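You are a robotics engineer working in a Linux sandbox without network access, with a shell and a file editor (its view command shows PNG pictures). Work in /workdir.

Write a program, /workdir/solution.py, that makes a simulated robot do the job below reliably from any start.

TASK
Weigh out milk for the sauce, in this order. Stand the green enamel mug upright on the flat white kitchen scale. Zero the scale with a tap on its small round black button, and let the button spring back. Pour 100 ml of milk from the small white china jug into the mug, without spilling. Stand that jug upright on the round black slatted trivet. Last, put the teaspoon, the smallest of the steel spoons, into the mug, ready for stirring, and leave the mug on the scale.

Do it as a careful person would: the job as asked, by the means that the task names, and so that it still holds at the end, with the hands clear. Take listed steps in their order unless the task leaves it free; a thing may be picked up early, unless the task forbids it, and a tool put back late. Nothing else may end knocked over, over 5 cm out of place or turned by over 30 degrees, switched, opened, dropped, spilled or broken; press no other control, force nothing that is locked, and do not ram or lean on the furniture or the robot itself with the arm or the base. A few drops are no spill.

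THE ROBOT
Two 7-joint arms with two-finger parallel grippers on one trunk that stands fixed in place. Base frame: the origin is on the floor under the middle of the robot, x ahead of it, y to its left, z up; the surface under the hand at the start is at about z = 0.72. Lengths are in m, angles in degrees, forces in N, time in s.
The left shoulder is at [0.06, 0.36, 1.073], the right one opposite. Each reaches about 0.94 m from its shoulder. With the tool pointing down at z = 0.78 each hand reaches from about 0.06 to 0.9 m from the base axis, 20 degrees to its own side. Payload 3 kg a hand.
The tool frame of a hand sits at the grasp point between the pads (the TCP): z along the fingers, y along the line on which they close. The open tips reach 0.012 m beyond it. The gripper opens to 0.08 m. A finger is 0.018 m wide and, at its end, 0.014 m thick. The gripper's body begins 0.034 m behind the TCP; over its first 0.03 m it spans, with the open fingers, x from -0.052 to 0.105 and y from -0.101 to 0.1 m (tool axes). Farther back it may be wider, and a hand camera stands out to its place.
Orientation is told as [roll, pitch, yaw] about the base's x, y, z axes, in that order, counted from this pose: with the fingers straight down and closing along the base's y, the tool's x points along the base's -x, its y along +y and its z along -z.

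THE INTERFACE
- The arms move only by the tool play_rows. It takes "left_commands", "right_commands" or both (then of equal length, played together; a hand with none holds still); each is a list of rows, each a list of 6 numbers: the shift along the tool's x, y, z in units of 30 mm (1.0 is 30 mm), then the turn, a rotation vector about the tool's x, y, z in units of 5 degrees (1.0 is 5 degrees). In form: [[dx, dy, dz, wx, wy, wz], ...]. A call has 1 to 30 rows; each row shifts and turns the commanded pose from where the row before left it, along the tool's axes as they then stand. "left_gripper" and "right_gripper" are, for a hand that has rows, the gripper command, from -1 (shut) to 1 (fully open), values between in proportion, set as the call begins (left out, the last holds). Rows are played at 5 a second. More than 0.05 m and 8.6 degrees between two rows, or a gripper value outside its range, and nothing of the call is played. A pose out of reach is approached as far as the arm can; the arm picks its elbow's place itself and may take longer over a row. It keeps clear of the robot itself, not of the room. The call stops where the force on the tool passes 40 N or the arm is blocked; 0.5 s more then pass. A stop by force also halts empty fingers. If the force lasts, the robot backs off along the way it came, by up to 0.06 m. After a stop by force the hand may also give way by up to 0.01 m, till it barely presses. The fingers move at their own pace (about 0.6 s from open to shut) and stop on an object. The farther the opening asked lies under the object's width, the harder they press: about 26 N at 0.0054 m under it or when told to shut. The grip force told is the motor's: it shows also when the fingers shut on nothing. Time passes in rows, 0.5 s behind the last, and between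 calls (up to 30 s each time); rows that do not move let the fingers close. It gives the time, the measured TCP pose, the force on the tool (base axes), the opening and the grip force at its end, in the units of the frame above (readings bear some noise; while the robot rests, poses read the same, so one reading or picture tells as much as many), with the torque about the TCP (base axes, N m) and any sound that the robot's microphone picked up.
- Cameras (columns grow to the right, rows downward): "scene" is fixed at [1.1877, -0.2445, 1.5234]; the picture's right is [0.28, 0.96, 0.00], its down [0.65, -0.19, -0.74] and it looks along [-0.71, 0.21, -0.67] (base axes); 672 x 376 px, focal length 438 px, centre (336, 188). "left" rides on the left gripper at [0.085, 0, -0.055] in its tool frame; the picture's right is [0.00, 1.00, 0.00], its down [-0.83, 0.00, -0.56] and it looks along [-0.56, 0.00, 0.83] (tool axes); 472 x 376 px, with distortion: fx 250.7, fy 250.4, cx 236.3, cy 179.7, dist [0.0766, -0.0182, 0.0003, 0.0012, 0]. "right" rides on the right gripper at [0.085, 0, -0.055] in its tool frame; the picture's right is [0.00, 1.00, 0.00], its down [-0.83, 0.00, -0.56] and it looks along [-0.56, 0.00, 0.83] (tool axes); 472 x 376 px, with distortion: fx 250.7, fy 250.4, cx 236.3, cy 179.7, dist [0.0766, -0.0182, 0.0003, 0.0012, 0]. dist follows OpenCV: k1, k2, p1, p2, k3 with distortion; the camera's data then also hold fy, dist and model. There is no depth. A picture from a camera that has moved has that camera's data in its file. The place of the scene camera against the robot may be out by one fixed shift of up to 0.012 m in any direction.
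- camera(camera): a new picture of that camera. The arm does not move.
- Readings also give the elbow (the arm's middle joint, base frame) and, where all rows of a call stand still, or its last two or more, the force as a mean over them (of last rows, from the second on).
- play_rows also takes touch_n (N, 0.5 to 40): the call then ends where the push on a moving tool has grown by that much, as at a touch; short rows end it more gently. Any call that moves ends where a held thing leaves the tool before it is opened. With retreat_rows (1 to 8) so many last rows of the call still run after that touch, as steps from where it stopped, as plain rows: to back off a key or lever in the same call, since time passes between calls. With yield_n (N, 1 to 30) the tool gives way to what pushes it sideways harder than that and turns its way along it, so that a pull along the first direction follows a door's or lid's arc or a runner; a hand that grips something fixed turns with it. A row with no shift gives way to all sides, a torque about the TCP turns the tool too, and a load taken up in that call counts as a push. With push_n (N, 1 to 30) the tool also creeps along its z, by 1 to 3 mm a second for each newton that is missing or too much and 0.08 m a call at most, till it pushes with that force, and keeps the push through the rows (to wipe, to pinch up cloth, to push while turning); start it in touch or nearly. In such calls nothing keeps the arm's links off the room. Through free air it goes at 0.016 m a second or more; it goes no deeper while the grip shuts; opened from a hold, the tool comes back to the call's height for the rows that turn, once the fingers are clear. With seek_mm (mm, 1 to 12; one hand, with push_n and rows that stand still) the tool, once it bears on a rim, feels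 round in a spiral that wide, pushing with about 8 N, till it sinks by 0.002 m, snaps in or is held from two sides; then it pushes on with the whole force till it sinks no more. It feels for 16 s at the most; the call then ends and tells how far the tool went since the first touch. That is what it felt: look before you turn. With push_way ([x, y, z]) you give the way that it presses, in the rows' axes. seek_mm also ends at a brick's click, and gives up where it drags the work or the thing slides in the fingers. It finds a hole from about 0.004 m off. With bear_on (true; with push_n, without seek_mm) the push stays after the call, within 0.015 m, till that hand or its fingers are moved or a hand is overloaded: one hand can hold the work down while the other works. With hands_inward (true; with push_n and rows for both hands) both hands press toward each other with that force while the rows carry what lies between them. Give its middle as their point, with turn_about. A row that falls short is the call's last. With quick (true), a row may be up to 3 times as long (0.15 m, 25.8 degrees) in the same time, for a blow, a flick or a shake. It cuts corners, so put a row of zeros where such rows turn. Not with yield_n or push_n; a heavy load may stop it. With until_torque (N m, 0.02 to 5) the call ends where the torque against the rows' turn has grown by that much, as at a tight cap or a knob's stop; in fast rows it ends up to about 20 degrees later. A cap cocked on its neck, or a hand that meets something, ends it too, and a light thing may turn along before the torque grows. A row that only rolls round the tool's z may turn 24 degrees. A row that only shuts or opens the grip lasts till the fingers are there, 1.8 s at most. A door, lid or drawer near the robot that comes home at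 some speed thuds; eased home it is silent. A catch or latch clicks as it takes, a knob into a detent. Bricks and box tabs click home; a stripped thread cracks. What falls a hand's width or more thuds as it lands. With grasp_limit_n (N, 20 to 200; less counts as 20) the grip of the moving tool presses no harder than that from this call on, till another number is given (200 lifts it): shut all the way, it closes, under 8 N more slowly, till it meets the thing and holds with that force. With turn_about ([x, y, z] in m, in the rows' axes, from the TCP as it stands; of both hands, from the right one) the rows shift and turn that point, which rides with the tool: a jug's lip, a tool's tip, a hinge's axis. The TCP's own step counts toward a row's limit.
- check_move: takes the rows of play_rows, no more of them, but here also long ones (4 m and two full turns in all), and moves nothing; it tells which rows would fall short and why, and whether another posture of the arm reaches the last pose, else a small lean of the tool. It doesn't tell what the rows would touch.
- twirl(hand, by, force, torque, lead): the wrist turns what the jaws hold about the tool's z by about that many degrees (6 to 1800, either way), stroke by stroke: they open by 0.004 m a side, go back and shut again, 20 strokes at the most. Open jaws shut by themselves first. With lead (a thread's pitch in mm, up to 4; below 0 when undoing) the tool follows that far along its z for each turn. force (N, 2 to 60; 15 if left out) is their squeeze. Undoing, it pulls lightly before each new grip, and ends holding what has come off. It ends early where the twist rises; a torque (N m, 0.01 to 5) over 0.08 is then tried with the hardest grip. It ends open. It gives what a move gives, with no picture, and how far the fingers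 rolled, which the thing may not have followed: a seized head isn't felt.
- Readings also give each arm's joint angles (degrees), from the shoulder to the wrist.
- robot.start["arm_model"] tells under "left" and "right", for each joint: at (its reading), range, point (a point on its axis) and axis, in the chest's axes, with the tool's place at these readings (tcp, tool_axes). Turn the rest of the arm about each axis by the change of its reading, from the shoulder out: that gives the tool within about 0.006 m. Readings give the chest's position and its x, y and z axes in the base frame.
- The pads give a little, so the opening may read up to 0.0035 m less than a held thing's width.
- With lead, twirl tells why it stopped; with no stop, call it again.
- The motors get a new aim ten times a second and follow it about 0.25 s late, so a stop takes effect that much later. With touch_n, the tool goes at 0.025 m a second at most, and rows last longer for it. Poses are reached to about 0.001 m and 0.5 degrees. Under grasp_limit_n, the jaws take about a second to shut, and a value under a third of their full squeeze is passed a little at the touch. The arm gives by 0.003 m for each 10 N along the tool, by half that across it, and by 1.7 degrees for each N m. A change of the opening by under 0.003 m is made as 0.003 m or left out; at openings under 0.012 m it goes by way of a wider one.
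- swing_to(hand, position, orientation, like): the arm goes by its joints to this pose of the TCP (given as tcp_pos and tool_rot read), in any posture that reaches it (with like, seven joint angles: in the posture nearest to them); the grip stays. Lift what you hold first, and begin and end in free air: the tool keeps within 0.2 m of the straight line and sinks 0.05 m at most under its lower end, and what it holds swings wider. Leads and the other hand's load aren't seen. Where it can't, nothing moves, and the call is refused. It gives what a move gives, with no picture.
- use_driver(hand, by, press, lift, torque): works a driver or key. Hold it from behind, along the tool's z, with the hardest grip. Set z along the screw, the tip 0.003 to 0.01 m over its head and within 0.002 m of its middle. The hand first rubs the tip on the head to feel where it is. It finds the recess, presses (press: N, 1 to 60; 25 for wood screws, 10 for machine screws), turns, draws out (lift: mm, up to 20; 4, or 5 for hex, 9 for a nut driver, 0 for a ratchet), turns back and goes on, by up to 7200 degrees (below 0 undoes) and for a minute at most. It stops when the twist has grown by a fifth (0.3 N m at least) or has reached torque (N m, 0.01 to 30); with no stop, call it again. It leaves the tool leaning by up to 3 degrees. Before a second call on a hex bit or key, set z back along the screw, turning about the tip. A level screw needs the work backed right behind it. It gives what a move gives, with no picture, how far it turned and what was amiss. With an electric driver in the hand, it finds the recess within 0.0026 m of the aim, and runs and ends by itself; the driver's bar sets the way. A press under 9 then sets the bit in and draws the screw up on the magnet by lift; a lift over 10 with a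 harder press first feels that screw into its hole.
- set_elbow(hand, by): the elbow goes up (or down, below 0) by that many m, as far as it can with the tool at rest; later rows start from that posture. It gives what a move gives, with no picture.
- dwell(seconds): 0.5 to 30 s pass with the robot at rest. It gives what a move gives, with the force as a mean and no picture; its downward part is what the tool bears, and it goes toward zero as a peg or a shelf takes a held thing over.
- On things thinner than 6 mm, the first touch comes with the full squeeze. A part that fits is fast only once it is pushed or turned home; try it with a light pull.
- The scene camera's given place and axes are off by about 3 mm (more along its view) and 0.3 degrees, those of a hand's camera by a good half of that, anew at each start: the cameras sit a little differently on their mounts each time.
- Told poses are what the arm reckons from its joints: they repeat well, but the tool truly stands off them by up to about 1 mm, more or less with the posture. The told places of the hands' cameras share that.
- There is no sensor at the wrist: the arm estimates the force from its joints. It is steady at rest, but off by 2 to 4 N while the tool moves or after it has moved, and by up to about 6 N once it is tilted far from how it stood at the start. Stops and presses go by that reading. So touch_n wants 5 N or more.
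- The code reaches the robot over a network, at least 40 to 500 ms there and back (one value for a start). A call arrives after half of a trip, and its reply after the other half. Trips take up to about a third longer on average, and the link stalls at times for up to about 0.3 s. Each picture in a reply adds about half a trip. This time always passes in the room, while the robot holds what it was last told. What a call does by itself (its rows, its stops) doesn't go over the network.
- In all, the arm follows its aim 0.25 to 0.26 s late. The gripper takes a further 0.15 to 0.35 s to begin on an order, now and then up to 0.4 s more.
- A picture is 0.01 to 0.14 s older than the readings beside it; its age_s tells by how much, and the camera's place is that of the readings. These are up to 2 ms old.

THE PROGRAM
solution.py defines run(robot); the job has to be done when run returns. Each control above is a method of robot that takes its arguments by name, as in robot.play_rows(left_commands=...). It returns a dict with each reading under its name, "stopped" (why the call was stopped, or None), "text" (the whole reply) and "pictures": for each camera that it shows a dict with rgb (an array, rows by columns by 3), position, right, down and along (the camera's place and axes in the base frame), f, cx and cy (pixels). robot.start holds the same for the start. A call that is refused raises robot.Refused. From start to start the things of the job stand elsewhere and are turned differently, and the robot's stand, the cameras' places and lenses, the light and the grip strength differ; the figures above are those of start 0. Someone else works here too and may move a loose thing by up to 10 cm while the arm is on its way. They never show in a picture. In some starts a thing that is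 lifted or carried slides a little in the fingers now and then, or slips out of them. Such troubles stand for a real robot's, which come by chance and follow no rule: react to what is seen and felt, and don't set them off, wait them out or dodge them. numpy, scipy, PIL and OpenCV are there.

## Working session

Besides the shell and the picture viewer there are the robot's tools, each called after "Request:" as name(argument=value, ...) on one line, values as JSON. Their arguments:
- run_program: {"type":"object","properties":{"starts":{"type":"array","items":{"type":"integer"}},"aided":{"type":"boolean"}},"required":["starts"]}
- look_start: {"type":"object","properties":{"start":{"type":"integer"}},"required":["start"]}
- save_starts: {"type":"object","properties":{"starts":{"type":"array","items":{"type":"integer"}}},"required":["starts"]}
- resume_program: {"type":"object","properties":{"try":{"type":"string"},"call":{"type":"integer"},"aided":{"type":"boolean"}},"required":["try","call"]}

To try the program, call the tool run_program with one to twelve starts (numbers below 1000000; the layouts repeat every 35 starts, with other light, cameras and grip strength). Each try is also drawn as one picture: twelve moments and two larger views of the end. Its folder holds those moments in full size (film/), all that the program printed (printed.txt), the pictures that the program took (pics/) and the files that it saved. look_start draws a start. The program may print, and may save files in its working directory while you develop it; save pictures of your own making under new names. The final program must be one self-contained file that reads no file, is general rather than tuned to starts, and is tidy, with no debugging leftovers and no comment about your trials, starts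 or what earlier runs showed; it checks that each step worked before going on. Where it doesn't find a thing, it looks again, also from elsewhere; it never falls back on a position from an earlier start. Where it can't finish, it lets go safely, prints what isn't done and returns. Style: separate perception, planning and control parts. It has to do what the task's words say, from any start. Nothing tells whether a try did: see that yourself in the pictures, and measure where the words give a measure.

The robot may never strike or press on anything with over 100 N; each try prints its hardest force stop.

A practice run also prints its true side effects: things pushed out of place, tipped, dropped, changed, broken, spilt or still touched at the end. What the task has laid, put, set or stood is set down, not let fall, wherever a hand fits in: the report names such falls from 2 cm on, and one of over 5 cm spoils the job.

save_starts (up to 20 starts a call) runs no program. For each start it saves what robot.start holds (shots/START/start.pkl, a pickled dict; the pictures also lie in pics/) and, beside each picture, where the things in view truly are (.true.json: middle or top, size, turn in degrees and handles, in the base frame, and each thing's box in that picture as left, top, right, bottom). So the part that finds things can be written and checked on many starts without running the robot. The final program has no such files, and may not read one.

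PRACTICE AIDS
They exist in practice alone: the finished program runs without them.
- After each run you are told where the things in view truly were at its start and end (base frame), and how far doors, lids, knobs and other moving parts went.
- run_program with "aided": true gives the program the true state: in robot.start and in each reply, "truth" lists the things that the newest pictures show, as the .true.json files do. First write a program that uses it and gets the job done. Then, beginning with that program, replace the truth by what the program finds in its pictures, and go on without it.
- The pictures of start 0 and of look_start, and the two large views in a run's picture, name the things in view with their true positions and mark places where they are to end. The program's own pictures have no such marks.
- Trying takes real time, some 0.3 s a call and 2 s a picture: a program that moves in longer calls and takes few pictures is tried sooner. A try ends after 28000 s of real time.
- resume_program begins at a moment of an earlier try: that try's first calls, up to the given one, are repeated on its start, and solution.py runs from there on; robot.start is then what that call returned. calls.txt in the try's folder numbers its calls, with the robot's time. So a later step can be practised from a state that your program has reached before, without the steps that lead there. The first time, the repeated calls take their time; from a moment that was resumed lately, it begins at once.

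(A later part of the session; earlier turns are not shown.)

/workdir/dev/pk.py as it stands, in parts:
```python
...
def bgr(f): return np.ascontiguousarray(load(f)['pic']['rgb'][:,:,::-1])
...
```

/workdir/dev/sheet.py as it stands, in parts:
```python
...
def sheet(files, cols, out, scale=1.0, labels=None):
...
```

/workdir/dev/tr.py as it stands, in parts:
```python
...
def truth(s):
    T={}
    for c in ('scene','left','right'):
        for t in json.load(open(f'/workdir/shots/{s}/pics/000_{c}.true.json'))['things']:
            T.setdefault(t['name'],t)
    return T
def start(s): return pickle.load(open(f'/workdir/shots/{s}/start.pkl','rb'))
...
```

```bash
cd /workdir && cat dev/tr.py dev/sheet.py dev/pk.py dev/base.py; cat solution.py | head -150
```

```text
import json, pickle, numpy as np
def truth(s):
    T={}
    for c in ('scene','left','right'):
        for t in json.load(open(f'/workdir/shots/{s}/pics/000_{c}.true.json'))['things']:
            T.setdefault(t['name'],t)
    return T
def start(s): return pickle.load(open(f'/workdir/shots/{s}/start.pkl','rb'))
if __name__=='__main__':
    names=set()
    for s in range(40): names|=set(truth(s))
    for n in sorted(names):
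        print(n)
        for s in range(40):
            t=truth(s).get(n)
            if t: print(' ',s,t.get('centre',t.get('top')),t.get('size'),t.get('yaw'),t.get('foot_top_z'),t.get('handles'))
            else: print(' ',s,None)
import cv2, numpy as np, sys
def sheet(files, cols, out, scale=1.0, labels=None):
    ims=[]
    for i,f in enumerate(files):
        im=cv2.imread(f) if isinstance(f,str) else f
        if scale!=1: im=cv2.resize(im,None,fx=scale,fy=scale,interpolation=cv2.INTER_CUBIC if scale>1 else cv2.INTER_AREA)
        im=im.copy()
        if labels: cv2.putText(im,str(labels[i]),(4,16),0,0.55,(0,0,255),2)
        ims.append(im)
    h=max(i.shape[0] for i in ims); w=max(i.shape[1] for i in ims)
    rows=(len(ims)+cols-1)//cols
    S=np.zeros((rows*h,cols*w,3),np.uint8)
    for i,im in enumerate(ims):
        S[i//cols*h:i//cols*h+im.shape[0], i%cols*w:i%cols*w+im.shape[1]]=im
    cv2.imwrite(out,S)
if __name__=='__main__':
    for k in range(0,36,9):
        sheet([f'shots/{i}/pics/000_scene.png' for i in range(k,k+9)],3,f'view/scenes_{k}.png',labels=list(range(k,k+9)))
import pickle,cv2,numpy as np
def load(f):
    d=pickle.load(open(f,'rb')); return d
def bgr(f): return np.ascontiguousarray(load(f)['pic']['rgb'][:,:,::-1])
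class Cam:
    def __init__(s,p):
        s.rgb=np.asarray(p['rgb']); s.o=np.array(p['position'],float); s.R=np.array([p['right'],p['down'],p['along']],float)
        s.f=np.array([p['f'],p.get('fy',p['f'])]); s.c=np.array([p['cx'],p['cy']]); s.d=np.array(p.get('dist',np.zeros(5)),float)
    def proj(s,P):
        Q=(np.asarray(P)-s.o)@s.R.T; x=Q[...,0]/Q[...,2]; y=Q[...,1]/Q[...,2]; r=x*x+y*y; k1,k2,p1,p2,k3=s.d
        g=1+r*(k1+r*(k2+r*k3))
        return np.stack([x*g+2*p1*x*y+p2*(r+2*x*x),y*g+p1*(r+2*y*y)+2*p2*x*y],-1)*s.f+s.c-0.5
    def warp(s,o,u,v,ur,vr,res):
        U,V=np.meshgrid(np.arange(ur[0],ur[1],res),np.arange(vr[1],vr[0],-res))
        P=np.array(o)+U[...,None]*np.array(u)+V[...,None]*np.array(v)
        m=s.proj(P).astype(np.float32)
        return cv2.remap(s.rgb[:,:,::-1],m[...,0],m[...,1],cv2.INTER_CUBIC)
def grid(im,ur,vr,res,st=0.01):
    im=im.copy(); ov=im.copy()
    for u in np.arange(np.ceil(ur[0]/st)*st,ur[1],st):
        x=int(round((u-ur[0])/res)); cv2.line(ov,(x,0),(x,im.shape[0]),(255,0,0),1); cv2.putText(im,str(int(round(u*100))),(x+1,im.shape[0]-3),0,0.35,(0,255,255),1)
    for v in np.arange(np.ceil(vr[0]/st)*st,vr[1],st):
        y=int(round((vr[1]-v)/res)); cv2.line(ov,(0,y),(im.shape[1],y),(255,0,0),1); cv2.putText(im,str(int(round(v*100))),(1,y-1),0,0.35,(0,255,255),1)
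    return cv2.addWeighted(im,0.75,ov,0.25,0)
def dirv(a): return np.array([np.cos(np.radians(a)),np.sin(np.radians(a)),0])
import numpy as np, cv2, pickle, time
from scipy.spatial.transform import Rotation as Rot
R0=np.diag([-1.,1,-1])
CAM_P=np.array([0.085,0,-0.055])
CAM_R=np.array([[0,1,0],[-0.8266,0,-0.5628],[-0.5628,0,0.8266]]).T
def rpy2R(r): return Rot.from_euler('xyz',r,degrees=True).as_matrix()@R0
def R2rpy(R): return Rot.from_matrix(R@R0).as_euler('xyz',degrees=True)
def Rz(a): return Rot.from_euler('z',a,degrees=True).as_matrix()
def Ry(a): return Rot.from_euler('y',a,degrees=True).as_matrix()
def Rx(a): return Rot.from_euler('x',a,degrees=True).as_matrix()
def ori(yaw,lean=0): return Rz(yaw)@Ry(-lean)@R0   # lean>0: wrist toward camera side
def dirv(a): return np.array([np.cos(np.radians(a)),np.sin(np.radians(a)),0])
class Bot:
    def __init__(s,robot):
        s.r=robot; s.last=dict(robot.start); s.log=[]; s.n=0
    def pose(s,h): return np.array(s.last[h+'_tcp_pos'],float), rpy2R(s.last[h+'_tool_rot'])
    def call(s,name,**k):
        r=getattr(s.r,name)(**k)
        s.last.update({a:b for a,b in r.items()})
        s.log.append((name,k,{a:b for a,b in r.items() if a not in('pictures',)}))
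        return r
    def rows(s,h,poses,start=None):
        p,R=start or s.pose(h); out=[]
        for q,Q in poses:
            out.append(list(R.T@(q-p)/0.03)+list(Rot.from_matrix(R.T@Q).as_rotvec(degrees=True)/5)); p,R=q,Q
        return [[float(x) for x in r] for r in out]
    def line(s,a,b,step=0.04,turn=8):
        (p,R),(q,Q)=a,b
        w=Rot.from_matrix(R.T@Q).as_rotvec()
        n=max(1,int(np.ceil(max(np.linalg.norm(q-p)/step,np.degrees(np.linalg.norm(w))/turn))))
        return [(p+(q-p)*i/n,R@Rot.from_rotvec(w*i/n).as_matrix()) for i in range(1,n+1)]
    def play(s,h,poses,grip=None,**k):
        rows=s.rows(h,poses)
        for i in range(0,len(rows),30):
            kw={h+'_commands':rows[i:i+30]}
            if grip is not None: kw[h+'_gripper']=grip
            r=s.call('play_rows',**kw,**k)
            if r['stopped']: print('STOPPED',r['stopped']); break
        return r
    def move(s,h,p,R=None,step=0.04,turn=8,**k):
        a=s.pose(h); R=a[1] if R is None else R
        r=s.play(h,s.line(a,(np.array(p,float),R),step,turn),**k)
        q,Q=s.pose(h)
        e=np.linalg.norm(q-p); w=np.degrees(Rot.from_matrix(Q.T@R).magnitude())
        if e>0.002 or w>1: print('  off',h,np.round(q-p,4),round(w,1))
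        return r
    def grip(s,h,g,n=5,**k): return s.call('play_rows',**{h+'_commands':[[0]*6]*n,h+'_gripper':g},**k)
    def swing(s,h,p,R,like=None):
        k={} if like is None else {'like':[float(x) for x in like]}
        return s.call('swing_to',hand=h,position=[float(x) for x in p],orientation=[float(x) for x in R2rpy(R)],**k)
    def snap(s,c,tag):
        r=s.r.camera(camera=c); p=r['pictures'][c]
        s.n+=1
        pickle.dump({'pic':p,'truth':r.get('truth'),'state':{a:b for a,b in s.last.items() if a not in('pictures','arm_model','truth')}},open(f'{tag}_{c}.pkl','wb'))
        return r
    def show(s,h,tag=''):
        l=s.last; print(tag,'t',l['t'],l[h+'_tcp_pos'],l[h+'_tool_rot'],'F',l[h+'_force'],'M',l[h+'_moment'],'w',l[h+'_gripper_width'],l[h+'_grasp_force'],'q',l[h+'_joint angles'])
    def dump(s): pickle.dump(s.log,open('log.pkl','wb'))
def view(target,yaw,lean,dist,off=0):
    R=ori(yaw,lean); C=R@CAM_R
    d=C@np.array([0,np.sin(np.radians(-off)),np.cos(np.radians(off))])
    return np.array(target)-d*dist-R@CAM_P,R
import numpy as np, cv2, pickle, time
from scipy.spatial.transform import Rotation as Rot
R0=np.diag([-1.,1,-1])
CAM_P=np.array([0.085,0,-0.055])
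CAM_R=np.array([[0,1,0],[-0.8266,0,-0.5628],[-0.5628,0,0.8266]]).T
def rpy2R(r): return Rot.from_euler('xyz',r,degrees=True).as_matrix()@R0
def R2rpy(R): return Rot.from_matrix(R@R0).as_euler('xyz',degrees=True)
def Rz(a): return Rot.from_euler('z',a,degrees=True).as_matrix()
def Ry(a): return Rot.from_euler('y',a,degrees=True).as_matrix()
def Rx(a): return Rot.from_euler('x',a,degrees=True).as_matrix()
def ori(yaw,lean=0): return Rz(yaw)@Ry(-lean)@R0   # lean>0: wrist toward camera side
def dirv(a): return np.array([np.cos(np.radians(a)),np.sin(np.radians(a)),0])
class Bot:
    def __init__(s,robot):
        s.r=robot; s.last=dict(robot.start); s.log=[]; s.n=0
    def pose(s,h): return np.array(s.last[h+'_tcp_pos'],float), rpy2R(s.last[h+'_tool_rot'])
    def call(s,name,**k):
        r=getattr(s.r,name)(**k)
        s.last.update({a:b for a,b in r.items()})
        s.log.append((name,k,{a:b for a,b in r.items() if a not in('pictures',)}))
        return r
    def rows(s,h,poses,start=None):
        p,R=start or s.pose(h); out=[]
        for q,Q in poses:
            out.append(list(R.T@(q-p)/0.03)+list(Rot.from_matrix(R.T@Q).as_rotvec(degrees=True)/5)); p,R=q,Q
        return [[float(x) for x in r] for r in out]
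    def line(s,a,b,step=0.04,turn=8):
        (p,R),(q,Q)=a,b
        w=Rot.from_matrix(R.T@Q).as_rotvec()
        n=max(1,int(np.ceil(max(np.linalg.norm(q-p)/step,np.degrees(np.linalg.norm(w))/turn))))
        return [(p+(q-p)*i/n,R@Rot.from_rotvec(w*i/n).as_matrix()) for i in range(1,n+1)]
    def play(s,h,poses,grip=None,**k):
        rows=s.rows(h,poses)
        for i in range(0,len(rows),30):
            kw={h+'_commands':rows[i:i+30]}
            if grip is not None: kw[h+'_gripper']=grip
            r=s.call('play_rows',**kw,**k)
            if r['stopped']: print('STOPPED',r['stopped']); break
        return r
    def move(s,h,p,R=None,step=0.04,turn=8,**k):
        a=s.pose(h); R=a[1] if R is None else R
        r=s.play(h,s.line(a,(np.array(p,float),R),step,turn),**k)
        q,Q=s.pose(h)
        e=np.linalg.norm(q-p); w=np.degrees(Rot.from_matrix(Q.T@R).magnitude())
        if e>0.002 or w>1: print('  off',h,np.round(q-p,4),round(w,1))
        return r
    def grip(s,h,g,n=5,**k): return s.call('play_rows',**{h+'_commands':[[0]*6]*n,h+'_gripper':g},**k)
    def swing(s,h,p,R,like=None):
        k={} if like is None else {'like':[float(x) for x in like]}
        return s.call('swing_to',hand=h,position=[float(x) for x in p],orientation=[float(x) for x in R2rpy(R)],**k)
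    def snap(s,c,tag):
        r=s.r.camera(camera=c); p=r['pictures'][c]
        s.n+=1
        pickle.dump({'pic':p,'truth':r.get('truth'),'state':{a:b for a,b in s.last.items() if a not in('pictures','arm_model','truth')}},open(f'{tag}_{c}.pkl','wb'))
        return r
    def show(s,h,tag=''):
        l=s.last; print(tag,'t',l['t'],l[h+'_tcp_pos'],l[h+'_tool_rot'],'F',l[h+'_force'],'M',l[h+'_moment'],'w',l[h+'_gripper_width'],l[h+'_grasp_force'],'q',l[h+'_joint angles'])
    def dump(s): pickle.dump(s.log,open('log.pkl','wb'))
def view(target,yaw,lean,dist,off=0):
    R=ori(yaw,lean); C=R@CAM_R
    d=C@np.array([0,np.sin(np.radians(-off)),np.cos(np.radians(off))])
    return np.array(target)-d*dist-R@CAM_P,R
class Chain:
    def __init__(s,m,chest):
        s.at=np.radians(m['at']); s.lo,s.hi=np.radians(m['range']).T
        s.pt=np.array(m['point'])+chest; a=np.array(m['axis']); s.ax=a/np.linalg.norm(a,axis=1)[:,None]
        s.tcp=np.array(m['tcp'])+chest; s.R=np.array(m['tool_axes']).T
        K=np.array([np.cross(np.eye(3),x) for x in s.ax]); s.K=K; s.K2=K@K
    def fk(s,q):
        q=np.atleast_2d(q); n=len(q); R=np.tile(np.eye(3),(n,1,1)); t=np.zeros((n,3)); P=np.empty((n,7,3)); A=np.empty((n,7,3))
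        for i in range(7):
            P[:,i]=R@s.pt[i]+t; A[:,i]=R@s.ax[i]
            d=(q[:,i]-s.at[i])[:,None,None]
            R=R@(np.eye(3)+np.sin(d)*s.K[i]+(1-np.cos(d))*s.K2[i]); t=P[:,i]-R@s.pt[i]
        return R@s.tcp+t,R@s.R,P,A
    def step(s,q,p,R,lam=0.02,w=0.3,push=0.0,W=None):
        x,Q,P,A=s.fk(q)
        J=np.concatenate([np.cross(A,x[:,None]-P),A*w],2).transpose(0,2,1)
        e=np.concatenate([p-x,Rot.from_matrix(R@Q.transpose(0,2,1)).as_rotvec()*w],1)
        W=np.ones(7) if W is None else W
        Ji=(J*W).transpose(0,2,1)@np.linalg.inv((J*W)@J.transpose(0,2,1)+lam**2*np.eye(6))
        z=np.zeros_like(q)+push
        dq=(Ji@(e-(J@z[...,None])[...,0])[...,None])[...,0]+z
        dq*=np.minimum(1,0.4/np.maximum(np.abs(dq).max(1,keepdims=True),1e-9))
        return np.clip(q+dq,s.lo,s.hi),e
    def postures(s,p,R,n=60,seed=0):
        g=np.random.default_rng(seed); q=g.uniform(s.lo,s.hi,(n,7))*0.6; q[:,3]=g.uniform(1,2.5,n); q[:,5]=g.uniform(0,1.5,n); q[:,4]=g.uniform(-2.5,2.5,n)
        for i in range(40): q,e=s.step(q,p[None],R[None])
        return q[np.abs(e).max(1)<1e-3]
    def follow(s,q,poses):
        out=[q]; err=np.zeros(len(q))
        for p,R in poses:
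            for i in range(3): q,e=s.step(q,p[None],R[None],lam=0.005)
            out.append(q); err=np.maximum(err,np.abs(e).max(1))
        return np.stack(out,1),err
    def best(s,poses,qnow=None):
        q=s.postures(*poses[0],n=150)
        if not len(q): return None,-999
        Q,err=s.follow(q,poses[1:]); lo=s.lo.copy(); lo[3]=np.radians(25)
        m=np.degrees(np.minimum(Q-lo,s.hi-Q).min((1,2)))
        P=s.fk(Q.reshape(-1,7))[2].reshape(len(q),-1,7,3)
        sc=np.minimum(m,20)+30*P[:,:,3,2].min(1)-40-1000*np.maximum(0,0.9-P[:,:,4,2].min(1))-1000*(err>2e-3)
        if qnow is not None: sc-=np.degrees(np.abs(q-qnow).max(1))*0.05
        i=np.argmax(sc); print('posture',np.degrees(q[i]).round(),'margin',m[i].round(),'score',sc[i].round(),'err',err[i].round(4))
        return np.degrees(q[i]),sc[i]
Z=np.array([0,0,1.])
def chainp(b,ws,step=0.04,turn=8):
    out=[ws[0]]
    for a,c in zip(ws,ws[1:]): out+=b.line(a,c,step,turn)
    return out
def tr(r,n):
    return {t['name']:t for t in r['truth']}.get(n)
def setup(robot):
    b=Bot(robot); st=robot.start
    b.ch={h:Chain(st['arm_model'][h],np.array(st['chest position'])) for h in('left','right')}
    return b
def enter(b,h,ws):
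    q,sc=b.ch[h].best(chainp(b,ws),np.radians(b.last[h+'_joint angles']))
    b.swing(h,*ws[0],like=q); b.show(h,'swung')
HAND=np.array([[0,y,-0.068,0.037] for y in(-0.07,-0.025,0.025,0.07)]+[[-0.03,0,-0.06,0.027],[0.085,0,-0.058,0.027],[0.05,0,-0.08,0.015],[0,0,-0.135,0.055],[0,0,-0.215,0.055],[0,0.04,-0.008,0.022],[0,-0.04,-0.008,0.022]])
def spheres(ch,q):
    x,R,P,A=ch.fk(q)
    C=[x[:,None]+HAND[:,:3]@R.transpose(0,2,1)]
    el,wr=P[:,3],P[:,4]
    C.append(np.stack([wr,wr+0.07*A[:,5],wr-0.07*A[:,5],wr*0.75+el*0.25,(wr+el)/2,wr*0.25+el*0.75,el,(el+P[:,1])/2],1))
    return np.concatenate(C,1),np.r_[HAND[:,3],0.06,0.055,0.055,0.08,0.065,0.065,0.08,0.07]
def observer(ch,disp,C,r):
    best=[]
    for az in range(0,360,15):
      for el in (30,40,50,60,70):
        for d in (0.2,0.25,0.3):
          u=dirv(az)*np.cos(np.radians(el))+Z*np.sin(np.radians(el)); cam=disp+u*d
          ok=True
          for e in([0.01,0.033,0],[-0.01,0.033,0],[0.01,-0.033,0],[-0.01,-0.033,0]):
              a=disp+e; v=cam-a; t=np.clip((C-a)@v/(v@v),0,1)
              if (np.linalg.norm(a+t[:,None]*v-C,axis=1)-r).min()<0.003: ok=False;break
          if not ok: continue
          for roll in range(0,360,45):
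            for off in(0,20):
              z=-u; x=np.cross(z,Z); x/=np.linalg.norm(x); K=np.array([x,np.cross(z,x),z]).T@Rz(roll)@Rx(-off)
              R=K@CAM_R.T; p=cam-R@CAM_P; H=p+HAND[:,:3]@R.T
              cl=(np.linalg.norm(H[:,None]-C,axis=2)-r-HAND[:,3:]).min(); fl=(H[:,2]-HAND[:,3]).min()-0.82
              if cl>0.03 and fl>0: best.append((np.sin(np.radians(el))/d+min(cl,0.06)*10,az,el,d,roll,off,p,R))
    best.sort(key=lambda a:-a[0]); print(len(best))
    for c in best[:200]:
        q=ch.postures(c[-2],c[-1],40)
        if not len(q): continue
        S,rs=spheres(ch,q); cl=(np.linalg.norm(S[:,:,None]-C,axis=3)-r-rs[:,None]).min((1,2)); fl=(S[:,:,2]-rs).min(1)
        m=np.degrees(np.minimum(q-ch.lo,ch.hi-q).min(1)); ok=(cl>0.03)&(fl>0.82)&(m>10)&(q[:,3]>0.6)
        if ok.any():
```

```bash
cd /workdir && python -c "
import sys; sys.path.insert(0,'dev')
from sheet import sheet
fs=[f'shots/{s}/pics/000_{c}.png' for s in (0,1,2,3,4,5) for c in ('left','right')]
sheet(fs,4,'view/a.png',labels=[f.split('/')[1]+f[-9:-4] for f in fs])
from pk import *
import glob
fs=sorted(glob.glob('runs/003_start0/*.pkl')); fs=[f for f in fs if 'log' not in f]
print(fs)
sheet([bgr(f) for f in fs[:20]],5,'view/b.png',0.8,labels=[f.split('/')[-1] for f in fs])
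"
```

```text
['runs/003_start0/hand0_right.pkl', 'runs/003_start0/hand0_scene.pkl', 'runs/003_start0/hand1_right.pkl', 'runs/003_start0/hand1_scene.pkl', 'runs/003_start0/hand2_right.pkl', 'runs/003_start0/hand2_scene.pkl', 'runs/003_start0/home_right.pkl', 'runs/003_start0/jug0_right.pkl', 'runs/003_start0/jug1_right.pkl', 'runs/003_start0/jug2_right.pkl', 'runs/003_start0/jug3_right.pkl', 'runs/003_start0/jug4_right.pkl', 'runs/003_start0/jug5_right.pkl', 'runs/003_start0/jug6_right.pkl', 'runs/003_start0/jug7_right.pkl', 'runs/003_start0/jug8_left.pkl', 'runs/003_start0/mug0_left.pkl', 'runs/003_start0/mug1_left.pkl', 'runs/003_start0/mug2_left.pkl', 'runs/003_start0/pose_left.pkl', 'runs/003_start0/sc0_left.pkl', 'runs/003_start0/sc1_left.pkl', 'runs/003_start0/sp0_left.pkl', 'runs/003_start0/sp1_left.pkl', 'runs/003_start0/tri0_right.pkl', 'runs/003_start0/tri1_right.pkl']
```

View /workdir/view/a.png

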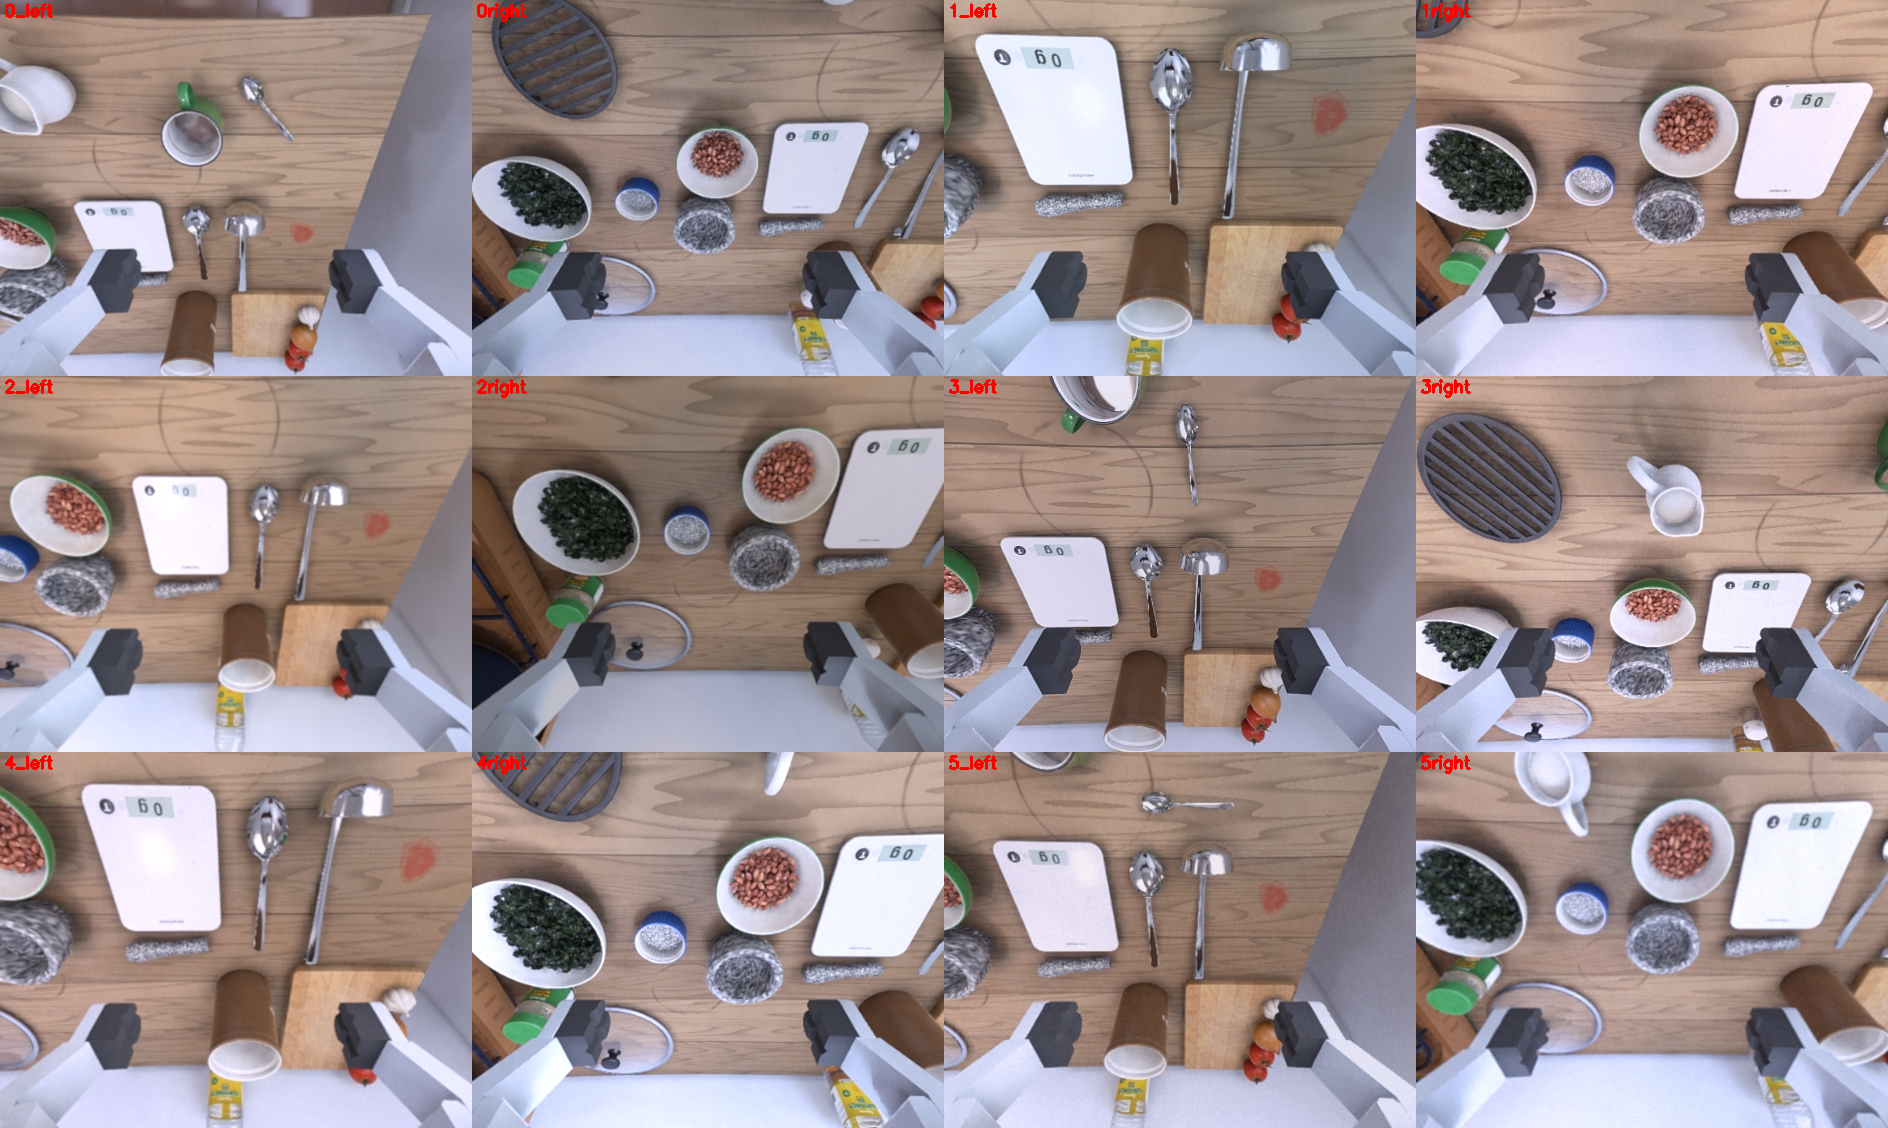

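View /workdir/view/b.png

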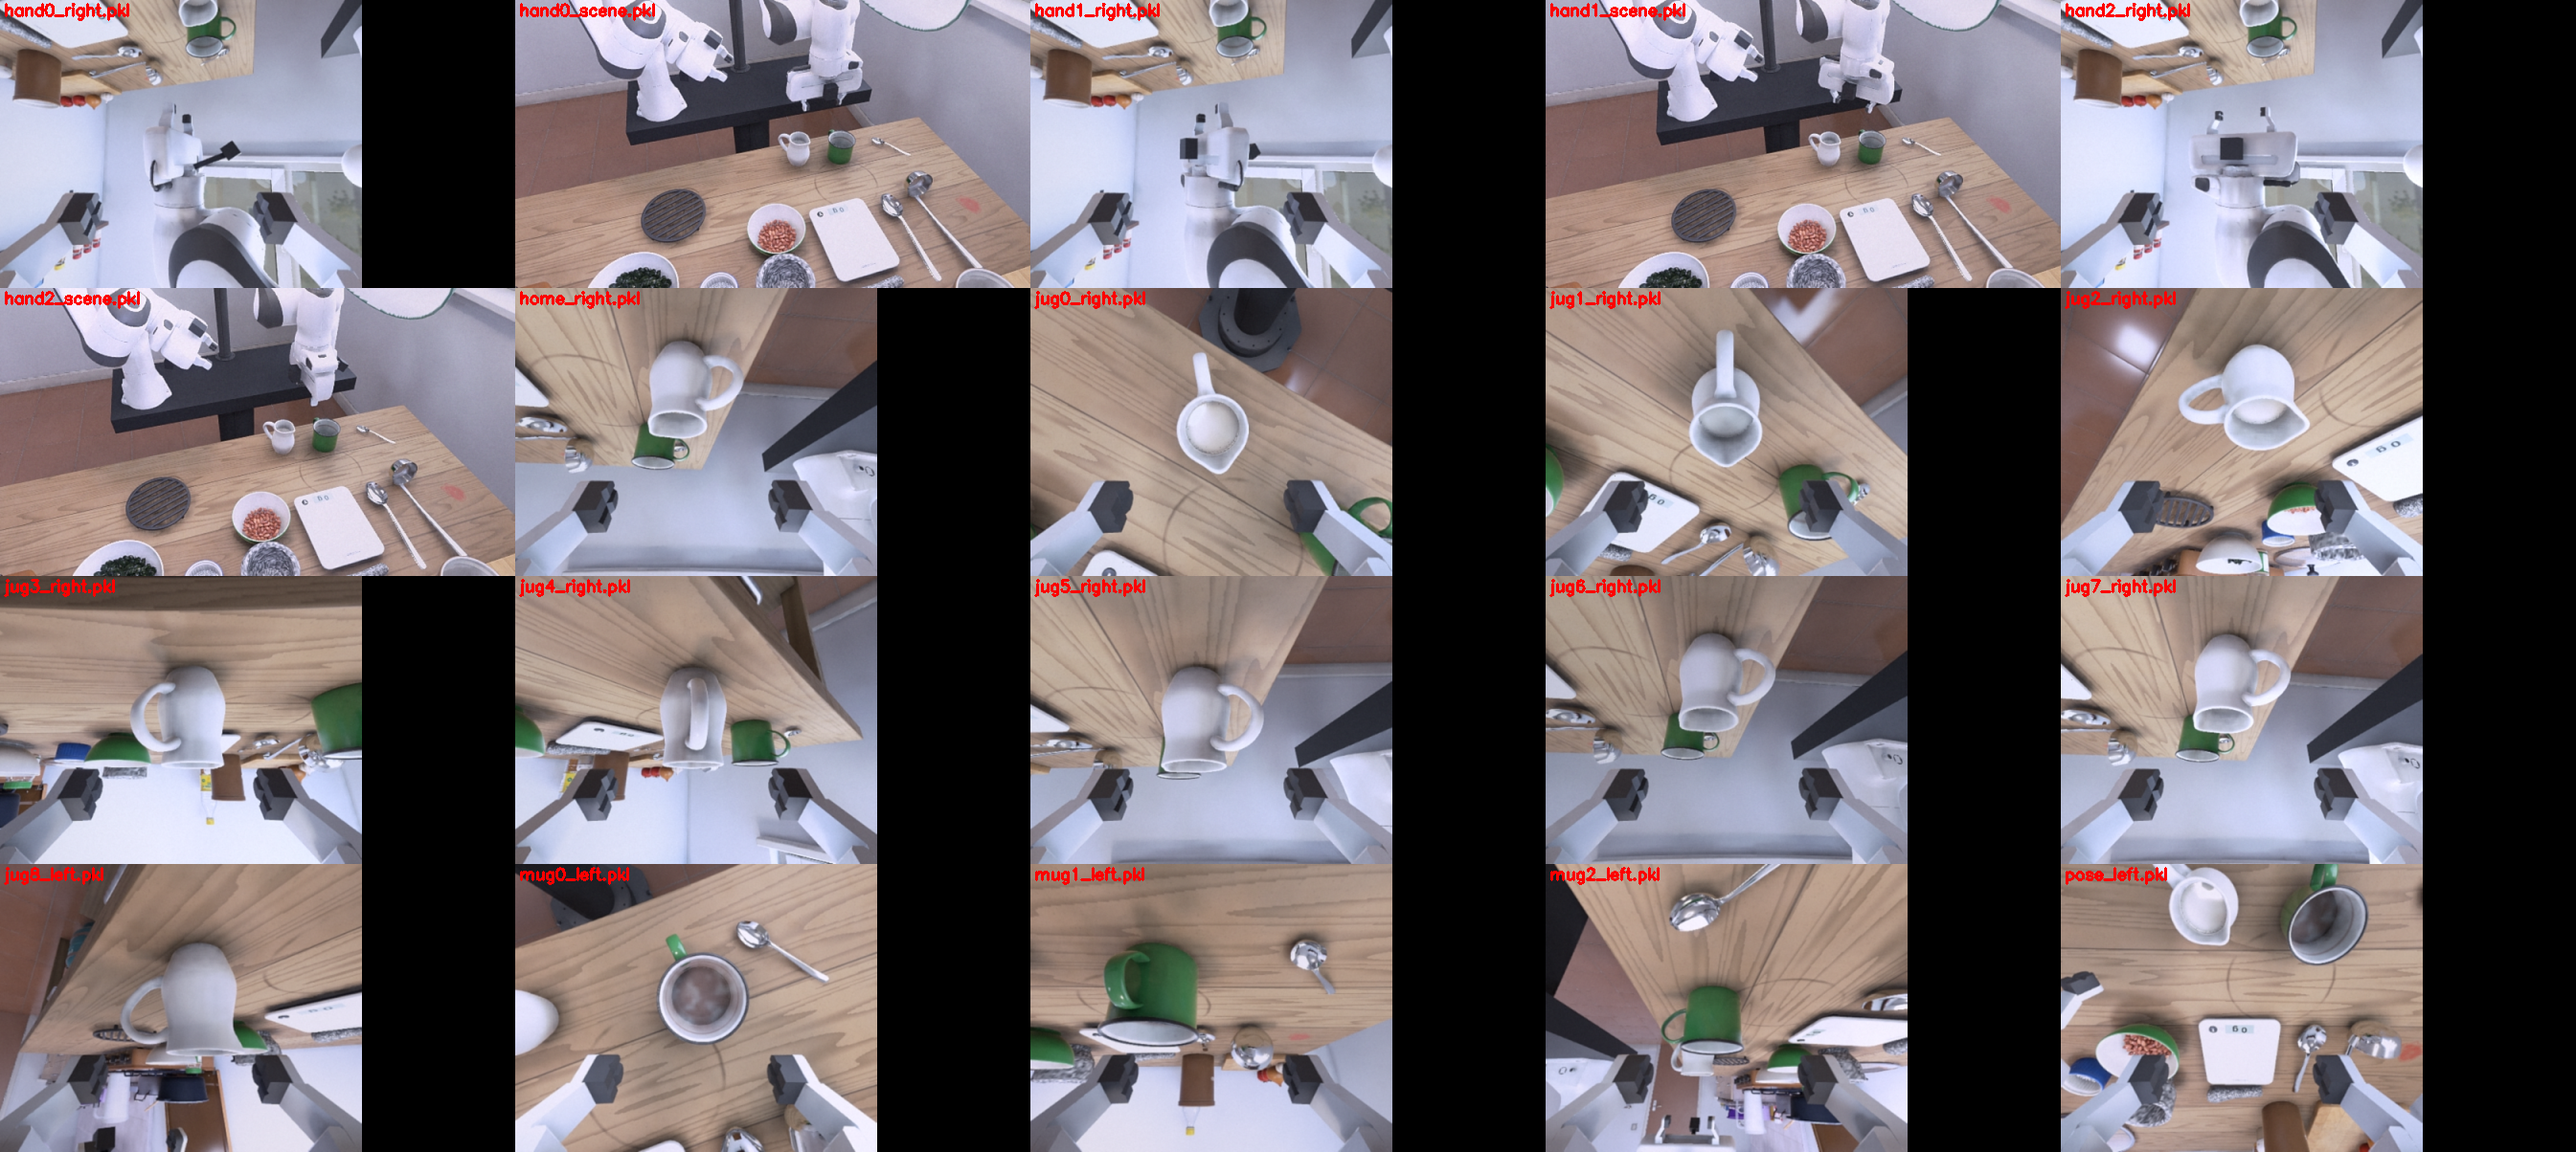

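```bash
cd /workdir && python -c "
import sys; sys.path.insert(0,'dev')
from tr import *
for n,t in truth(5).items(): print(t)
st=start(5)
print({k:v for k,v in st.items() if k not in ('pictures','arm_model','text')})
print({k:v for k,v in st['pictures']['left'].items() if k!='rgb'})
print(st['arm_model']['left'])
for s in range(35):
    T=truth(s); print(s,[n for n in ('mug','jug','teaspoon','scale','trivet','ladle') if not any(n in k for k in T)],end='; ')
"; cat dev/e3.py; cat runs/005_start9/printed.txt | cut -c1-260 | head -60
```

```text
{'name': 'enamel mug', 'centre': [0.365, 0.213, 0.76], 'size': [0.118, 0.086, 0.08], 'yaw': 144.0, 'tilt': 0, 'foot_top_z': [0.72, 0.8], 'handles': [[0.319, 0.247, 0.771]], 'box': [313, 229, 354, 277]}
{'name': 'kitchen scale pan', 'top': [0.643, 0.145, 0.738], 'size': [0.146, 0.14], 'yaw': -90.0}
{'name': 'kitchen scale tare button', 'centre': [0.539, 0.09, 0.739], 'handles': [[0.539, 0.09, 0.741]], 'moves': 'slides', 'axis': [0.0, 0.0, -1.0], 'now': -0.0, 'shut_open': [0.0, 0.002]}
{'name': 'milk jug', 'centre': [0.492, -0.208, 0.77], 'size': [0.115, 0.075, 0.1], 'yaw': 19.0, 'tilt': 0, 'foot_top_z': [0.72, 0.82], 'handles': [[0.543, -0.19, 0.784]], 'box': [309, 131, 343, 165]}
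{'name': 'trivet', 'top': [0.391, -0.453, 0.738], 'size': [0.122, 0.122], 'yaw': 115.0}
{'name': 'teaspoon', 'centre': [0.462, 0.369, 0.727], 'size': [0.14, 0.029, 0.014], 'yaw': -93.0, 'tilt': 0, 'foot_top_z': [0.72, 0.734], 'handles': [[0.463, 0.388, 0.727]], 'box': [264, 287, 292, 346]}
{'name': 'ladle', 'centre': [0.66, 0.4, 0.764], 'size': [0.309, 0.082, 0.087], 'yaw': 180.0, 'tilt': 0, 'foot_top_z': [0.72, 0.807], 'handles': [[0.716, 0.399, 0.737]], 'box': [127, 288, 254, 332]}
{'name': 'groundnut bowl', 'centre': [0.575, -0.05, 0.754], 'size': [0.15, 0.148, 0.068], 'yaw': 180.0, 'tilt': 0, 'foot_top_z': [0.72, 0.788], 'box': [262, 157, 312, 195]}
{'name': 'mortar', 'centre': [0.725, -0.075, 0.765], 'size': [0.13, 0.127, 0.09], 'yaw': 180.0, 'tilt': 0, 'foot_top_z': [0.72, 0.81], 'box': [236, 147, 265, 184]}
{'name': 'serving spoon', 'centre': [0.66, 0.3, 0.731], 'size': [0.268, 0.057, 0.021], 'yaw': 180.0, 'tilt': 0, 'foot_top_z': [0.72, 0.742], 'handles': [[0.697, 0.3, 0.73]], 'box': [162, 262, 262, 287]}
{'name': 'salt dish', 'centre': [0.685, -0.22, 0.743], 'size': [0.09, 0.088, 0.046], 'yaw': 180.0, 'tilt': 0, 'foot_top_z': [0.72, 0.766], 'box': [264, 134, 286, 159]}
{'name': 'kitchen scale', 'centre': [0.625, 0.145, 0.729], 'size': [0.17, 0.22, 0.018], 'yaw': -90.0, 'tilt': 0, 'foot_top_z': [0.72, 0.738], 'box': [199, 201, 295, 258]}
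{'stopped': None, 't': 0.0, 'left_tcp_pos': [0.4891, 0.3562, 1.0948], 'left_tool_rot': [0.0, 0.0, -0.1], 'left_force': [0.0, 0.0, 0.0], 'left_moment': [0.0, 0.0, 0.0], 'left_gripper_width': 0.0799, 'left_grasp_force': 0.1, 'left_joint angles': [1.0, -21.6, -0.5, 137.8, -0.2, 63.9, 0.6], 'left_elbow': [0.02, 0.361, 1.397], 'right_tcp_pos': [0.5414, -0.0961, 1.1052], 'right_tool_rot': [0.0, 0.0, 0.0], 'right_force': [0.0, 0.0, 0.0], 'right_moment': [0.0, 0.0, 0.0], 'right_gripper_width': 0.0799, 'right_grasp_force': 0.0, 'right_joint angles': [21.4, -1.2, 7.3, 114.8, 0.2, 66.3, 28.6], 'right_elbow': [0.1261, -0.3229, 1.391], 'chest position': [0.0002, 0.0002, 1.0729], 'chest axes': [[1.0, 0.0, 0.0], [0.0, 1.0, 0.0], [0.0, 0.0, 1.0]]}
{'position': array([0.4043, 0.356 , 1.15  ]), 'right': array([1.2e-03, 1.0e+00, 4.0e-04]), 'down': array([ 0.8272, -0.0012,  0.5619]), 'along': array([ 5.619e-01, -3.000e-04, -8.272e-01]), 'f': 250.7, 'cx': 236.3, 'cy': 179.7, 'fy': 250.4, 'dist': array([ 0.0766, -0.0182,  0.0003,  0.0012,  0.    ]), 'model': 'radial', 'age_s': 0.026}
{'at': [1.01, -21.63, -0.46, 137.8, -0.18, 63.86, 0.6], 'range': [[-164.0, 164.0], [-99.0, 99.0], [-164.0, 164.0], [6.0, 174.0], [-164.0, 164.0], [-33.0, 179.0], [-209.0, 119.0]], 'point': [[0.06, 0.36, 0.0], [0.06, 0.36, 0.0], [-0.0565, 0.362, 0.2937], [0.0202, 0.3614, 0.3242], [0.4012, 0.3572, 0.2288], [0.4012, 0.3572, 0.2288], [0.4891, 0.3562, 0.1218]], 'axis': [[0.0, 0.0, -1.0], [0.0176, 0.9998, 0.0], [0.3686, -0.0065, -0.9296], [0.0101, 0.9999, -0.003], [-0.8974, 0.0104, 0.4411], [0.0115, 0.9999, -0.0002], [0.0005, 0.0002, 1.0]], 'slides': [False, False, False, False, False, False, False], 'tcp': [0.4891, 0.3562, 0.0218], 'tool_axes': [[-1.0, 0.001, 0.0005], [0.001, 1.0, -0.0002], [-0.0005, -0.0002, -1.0]]}
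0 []; 1 []; 2 []; 3 []; 4 []; 5 []; 6 []; 7 []; 8 []; 9 []; 10 []; 11 []; 12 []; 13 []; 14 []; 15 []; 16 []; 17 []; 18 []; 19 []; 20 []; 21 []; 22 []; 23 []; 24 []; 25 []; 26 []; 27 []; 28 []; 29 []; 30 []; 31 []; 32 []; 33 []; 34 []; def jugpose(spout,az,tilt,lean,gz):
    J=Rz(az)@Ry(tilt); o=spout-J@np.array([0.04,0,0.1])
    return o+J@np.array([0,0,gz]), J@ori(0,lean)
mug=np.array([0.7325,0.0325,0.738]); L=15; gz=0.085; disp=np.array([0.639,0.045,0.738])
def pp(t,paz):
    lip=mug+Z*(0.08+np.interp(t,[0,25,40,50,75],[0.09,0.05,0.028,0.022,0.014]))-dirv(paz)*np.interp(t,[0,25,40,75],[0.06,0.035,0.02,0.016])
    return jugpose(lip,paz,t,L,gz)
def run(robot):
    b=Bot(robot); print([k for k in robot.start])
    b.last.update(robot.dwell(seconds=0.5))
    b.ch={h:Chain(AM[h],np.array([0,0,1.073])) for h in('left','right')}
    paz=165
    b.move('left',[0.5,0.3,1.0]); b.swing('left',*obs(b,b.ch,paz)); b.snap('left','w')
    mid=(pp(30,paz)[0]-0.12*dirv(30)+Z*0.02,ori(paz,L))
    mid2=(mid[0],pp(30,paz)[1])
    b.move('right',*mid,step=0.015,turn=5); b.show('right','mid')
    b.move('right',*mid2,step=0.015,turn=2); b.show('right','mid2');  r=b.snap('right','j3'); print(tr(r,'milk jug'))
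    b.move('right',*pp(30,paz),step=0.01); b.show('right','pp0'); r=b.snap('right','j4'); print(tr(r,'milk jug'))
    t0=30
    for t in [35,40,44,48,52,56,60,63,66,69,72,75,78]:
        b.play('right',[pp(x,paz) for x in np.arange(t0+1,t+0.1,1)]); t0=t
        r=b.snap('left',f'p{t}a');b.call('dwell',seconds=1.0)
        r=b.snap('left',f'p{t}b');b.call('dwell',seconds=2.0)
        r=b.snap('left',f'p{t}c'); m=tr(r,'milk jug'); print(t,b.last['t'],m and (m['tilt'],m['centre']),b.last['right_tool_rot'],b.last['right_gripper_width'],b.last['right_force'],b.last['right_moment'])
        if t in(44,60,72): b.snap('right',f'p{t}'); b.snap('scene',f'p{t}')
    b.play('right',[pp(x,paz) for x in np.arange(t0-4,29,-4)]); b.snap('left','q0'); r=b.snap('right','q0'); print(tr(r,'milk jug'))
    b.dump()

def obs(b,ch,paz):
    q=np.radians([[16.4, -1.1, 5.3, 153.6, -21.6, 14.6, 42.1]])
    mid=(pp(30,paz)[0]-0.12*dirv(30)+Z*0.02,ori(paz,L)); mid2=(mid[0],pp(30,paz)[1])
    ps=chainp(b,[(np.array([0.48,-0.18,0.905]),ori(0,15)),(np.array([0.55,-0.1,0.905]),ori(paz/2,15)),mid,mid2,pp(30,paz),pp(55,paz),pp(78,paz)])
    Q,err=ch['right'].follow(q,ps); C,r=spheres(ch['right'],Q[0,-9::2]); r=np.tile(r,len(C)); C=C.reshape(-1,3)
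    C=np.r_[C,[mug+Z*0.025,mug+Z*0.055]]; r=np.r_[r,0.05,0.05]
    return observer(ch['left'],disp,C,r)
['stopped', 'text', 't', 'left_tcp_pos', 'left_tool_rot', 'left_force', 'left_moment', 'left_gripper_width', 'left_grasp_force', 'left_joint angles', 'left_elbow', 'right_tcp_pos', 'right_tool_rot', 'right_force', 'right_moment', 'right_gripper_width', 'right_
  off left [-0.001   0.0008 -0.0019] 0.2
120
(np.float64(3.8312084418297294), 75, 60, 0.25, 315, 20, array([0.62563452, 0.18321372, 0.86587967])) 0.036710550624207305 [ 54.  38. -51. 117.  83.  69.  77.]
mid t 80.6 [0.6978, -0.0461, 0.8873] [-0.1, -15.1, 164.9] F [0.1, 2.3, -4.9] M [-0.24, 0.2, 0.18] w 0.061 21.0 q [4.9, 52.0, 28.6, 70.9, -12.8, 73.1, -134.1]
mid2 t 84.8 [0.698, -0.0465, 0.8881] [-0.1, 14.9, 165.2] F [0.4, 0.0, -3.9] M [0.15, -0.21, 0.05] w 0.0608 20.4 q [11.2, 37.7, 18.7, 96.7, -33.2, 40.1, -115.7]
{'name': 'milk jug', 'centre': [0.728, -0.054, 0.861], 'size': [0.115, 0.075, 0.1], 'yaw': -15.0, 'tilt': 19, 'foot_top_z': [0.795, 0.927], 'handles': [[0.772, -0.066, 0.891]]}
pp0 t 88.9 [0.8014, 0.0145, 0.8672] [0.3, 15.3, 165.3] F [0.8, -0.2, -2.8] M [-0.13, 0.21, 0.26] w 0.0609 20.0 q [20.4, 66.1, 17.3, 48.5, -30.9, 58.2, -124.5]
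{'name': 'milk jug', 'centre': [0.831, 0.006, 0.841], 'size': [0.115, 0.075, 0.1], 'yaw': -15.0, 'tilt': 19, 'foot_top_z': [0.775, 0.907], 'handles': [[0.876, -0.006, 0.871]]}
35 97.6 (22, [0.828, 0.007, 0.84]) [-0.1, 20.0, 164.7] 0.0608 [2.8, -0.5, -3.8] [0.02, 0.41, 0.17]
40 106.4 (26, [0.824, 0.007, 0.838]) [0.1, 24.8, 165.2] 0.0608 [1.3, -0.2, -3.7] [0.11, 0.18, 0.38]
44 115.0 (30, [0.823, 0.008, 0.841]) [-0.2, 28.8, 165.0] 0.0608 [3.5, -1.0, -2.3] [0.16, 0.26, 0.2]
48 124.7 (33, [0.824, 0.008, 0.844]) [0.2, 33.4, 165.1] 0.0608 [1.2, -1.6, -4.0] [0.3, 0.1, 0.32]
52 133.2 (36, [0.823, 0.008, 0.845]) [0.0, 36.9, 165.0] 0.0608 [1.5, -1.9, -3.6] [0.1, 0.19, 0.6]
56 141.8 (40, [0.822, 0.008, 0.849]) [0.0, 41.1, 165.0] 0.0608 [4.1, -3.0, -2.4] [0.23, 0.28, 0.52]
60 150.2 (44, [0.82, 0.009, 0.854]) [0.1, 45.0, 165.1] 0.0608 [4.2, -2.1, -4.1] [0.32, 0.21, 0.48]
63 159.8 (46, [0.819, 0.008, 0.856]) [-0.2, 47.9, 164.9] 0.0608 [4.3, -3.1, -2.8] [0.25, 0.25, 0.45]
66 168.0 (49, [0.818, 0.01, 0.859]) [0.2, 51.0, 165.1] 0.0608 [3.3, -1.8, -1.7] [0.4, 0.57, 0.25]
69 176.2 (52, [0.816, 0.01, 0.861]) [-0.2, 53.9, 164.8] 0.0608 [4.3, -2.7, -2.6] [0.29, 0.12, 0.37]
72 184.5 (55, [0.814, 0.011, 0.864]) [0.3, 57.1, 165.1] 0.0608 [5.0, -2.4, -2.7] [0.28, 0.18, 0.37]
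75 194.2 (58, [0.812, 0.01, 0.867]) [-0.4, 60.1, 164.6] 0.0608 [5.1, -2.6, -2.1] [0.29, 0.24, 0.49]
78 202.7 (61, [0.81, 0.011, 0.87]) [-0.3, 62.9, 164.8] 0.0608 [4.2, -2.2, -2.4] [0.3, 0.08, 0.55]
{'name': 'milk jug', 'centre': [0.83, 0.006, 0.838], 'size': [0.115, 0.075, 0.1], 'yaw': -15.0, 'tilt': 13, 'foot_top_z': [0.777, 0.9], 'handles': [[0.877, -0.007, 0.864]]}
```

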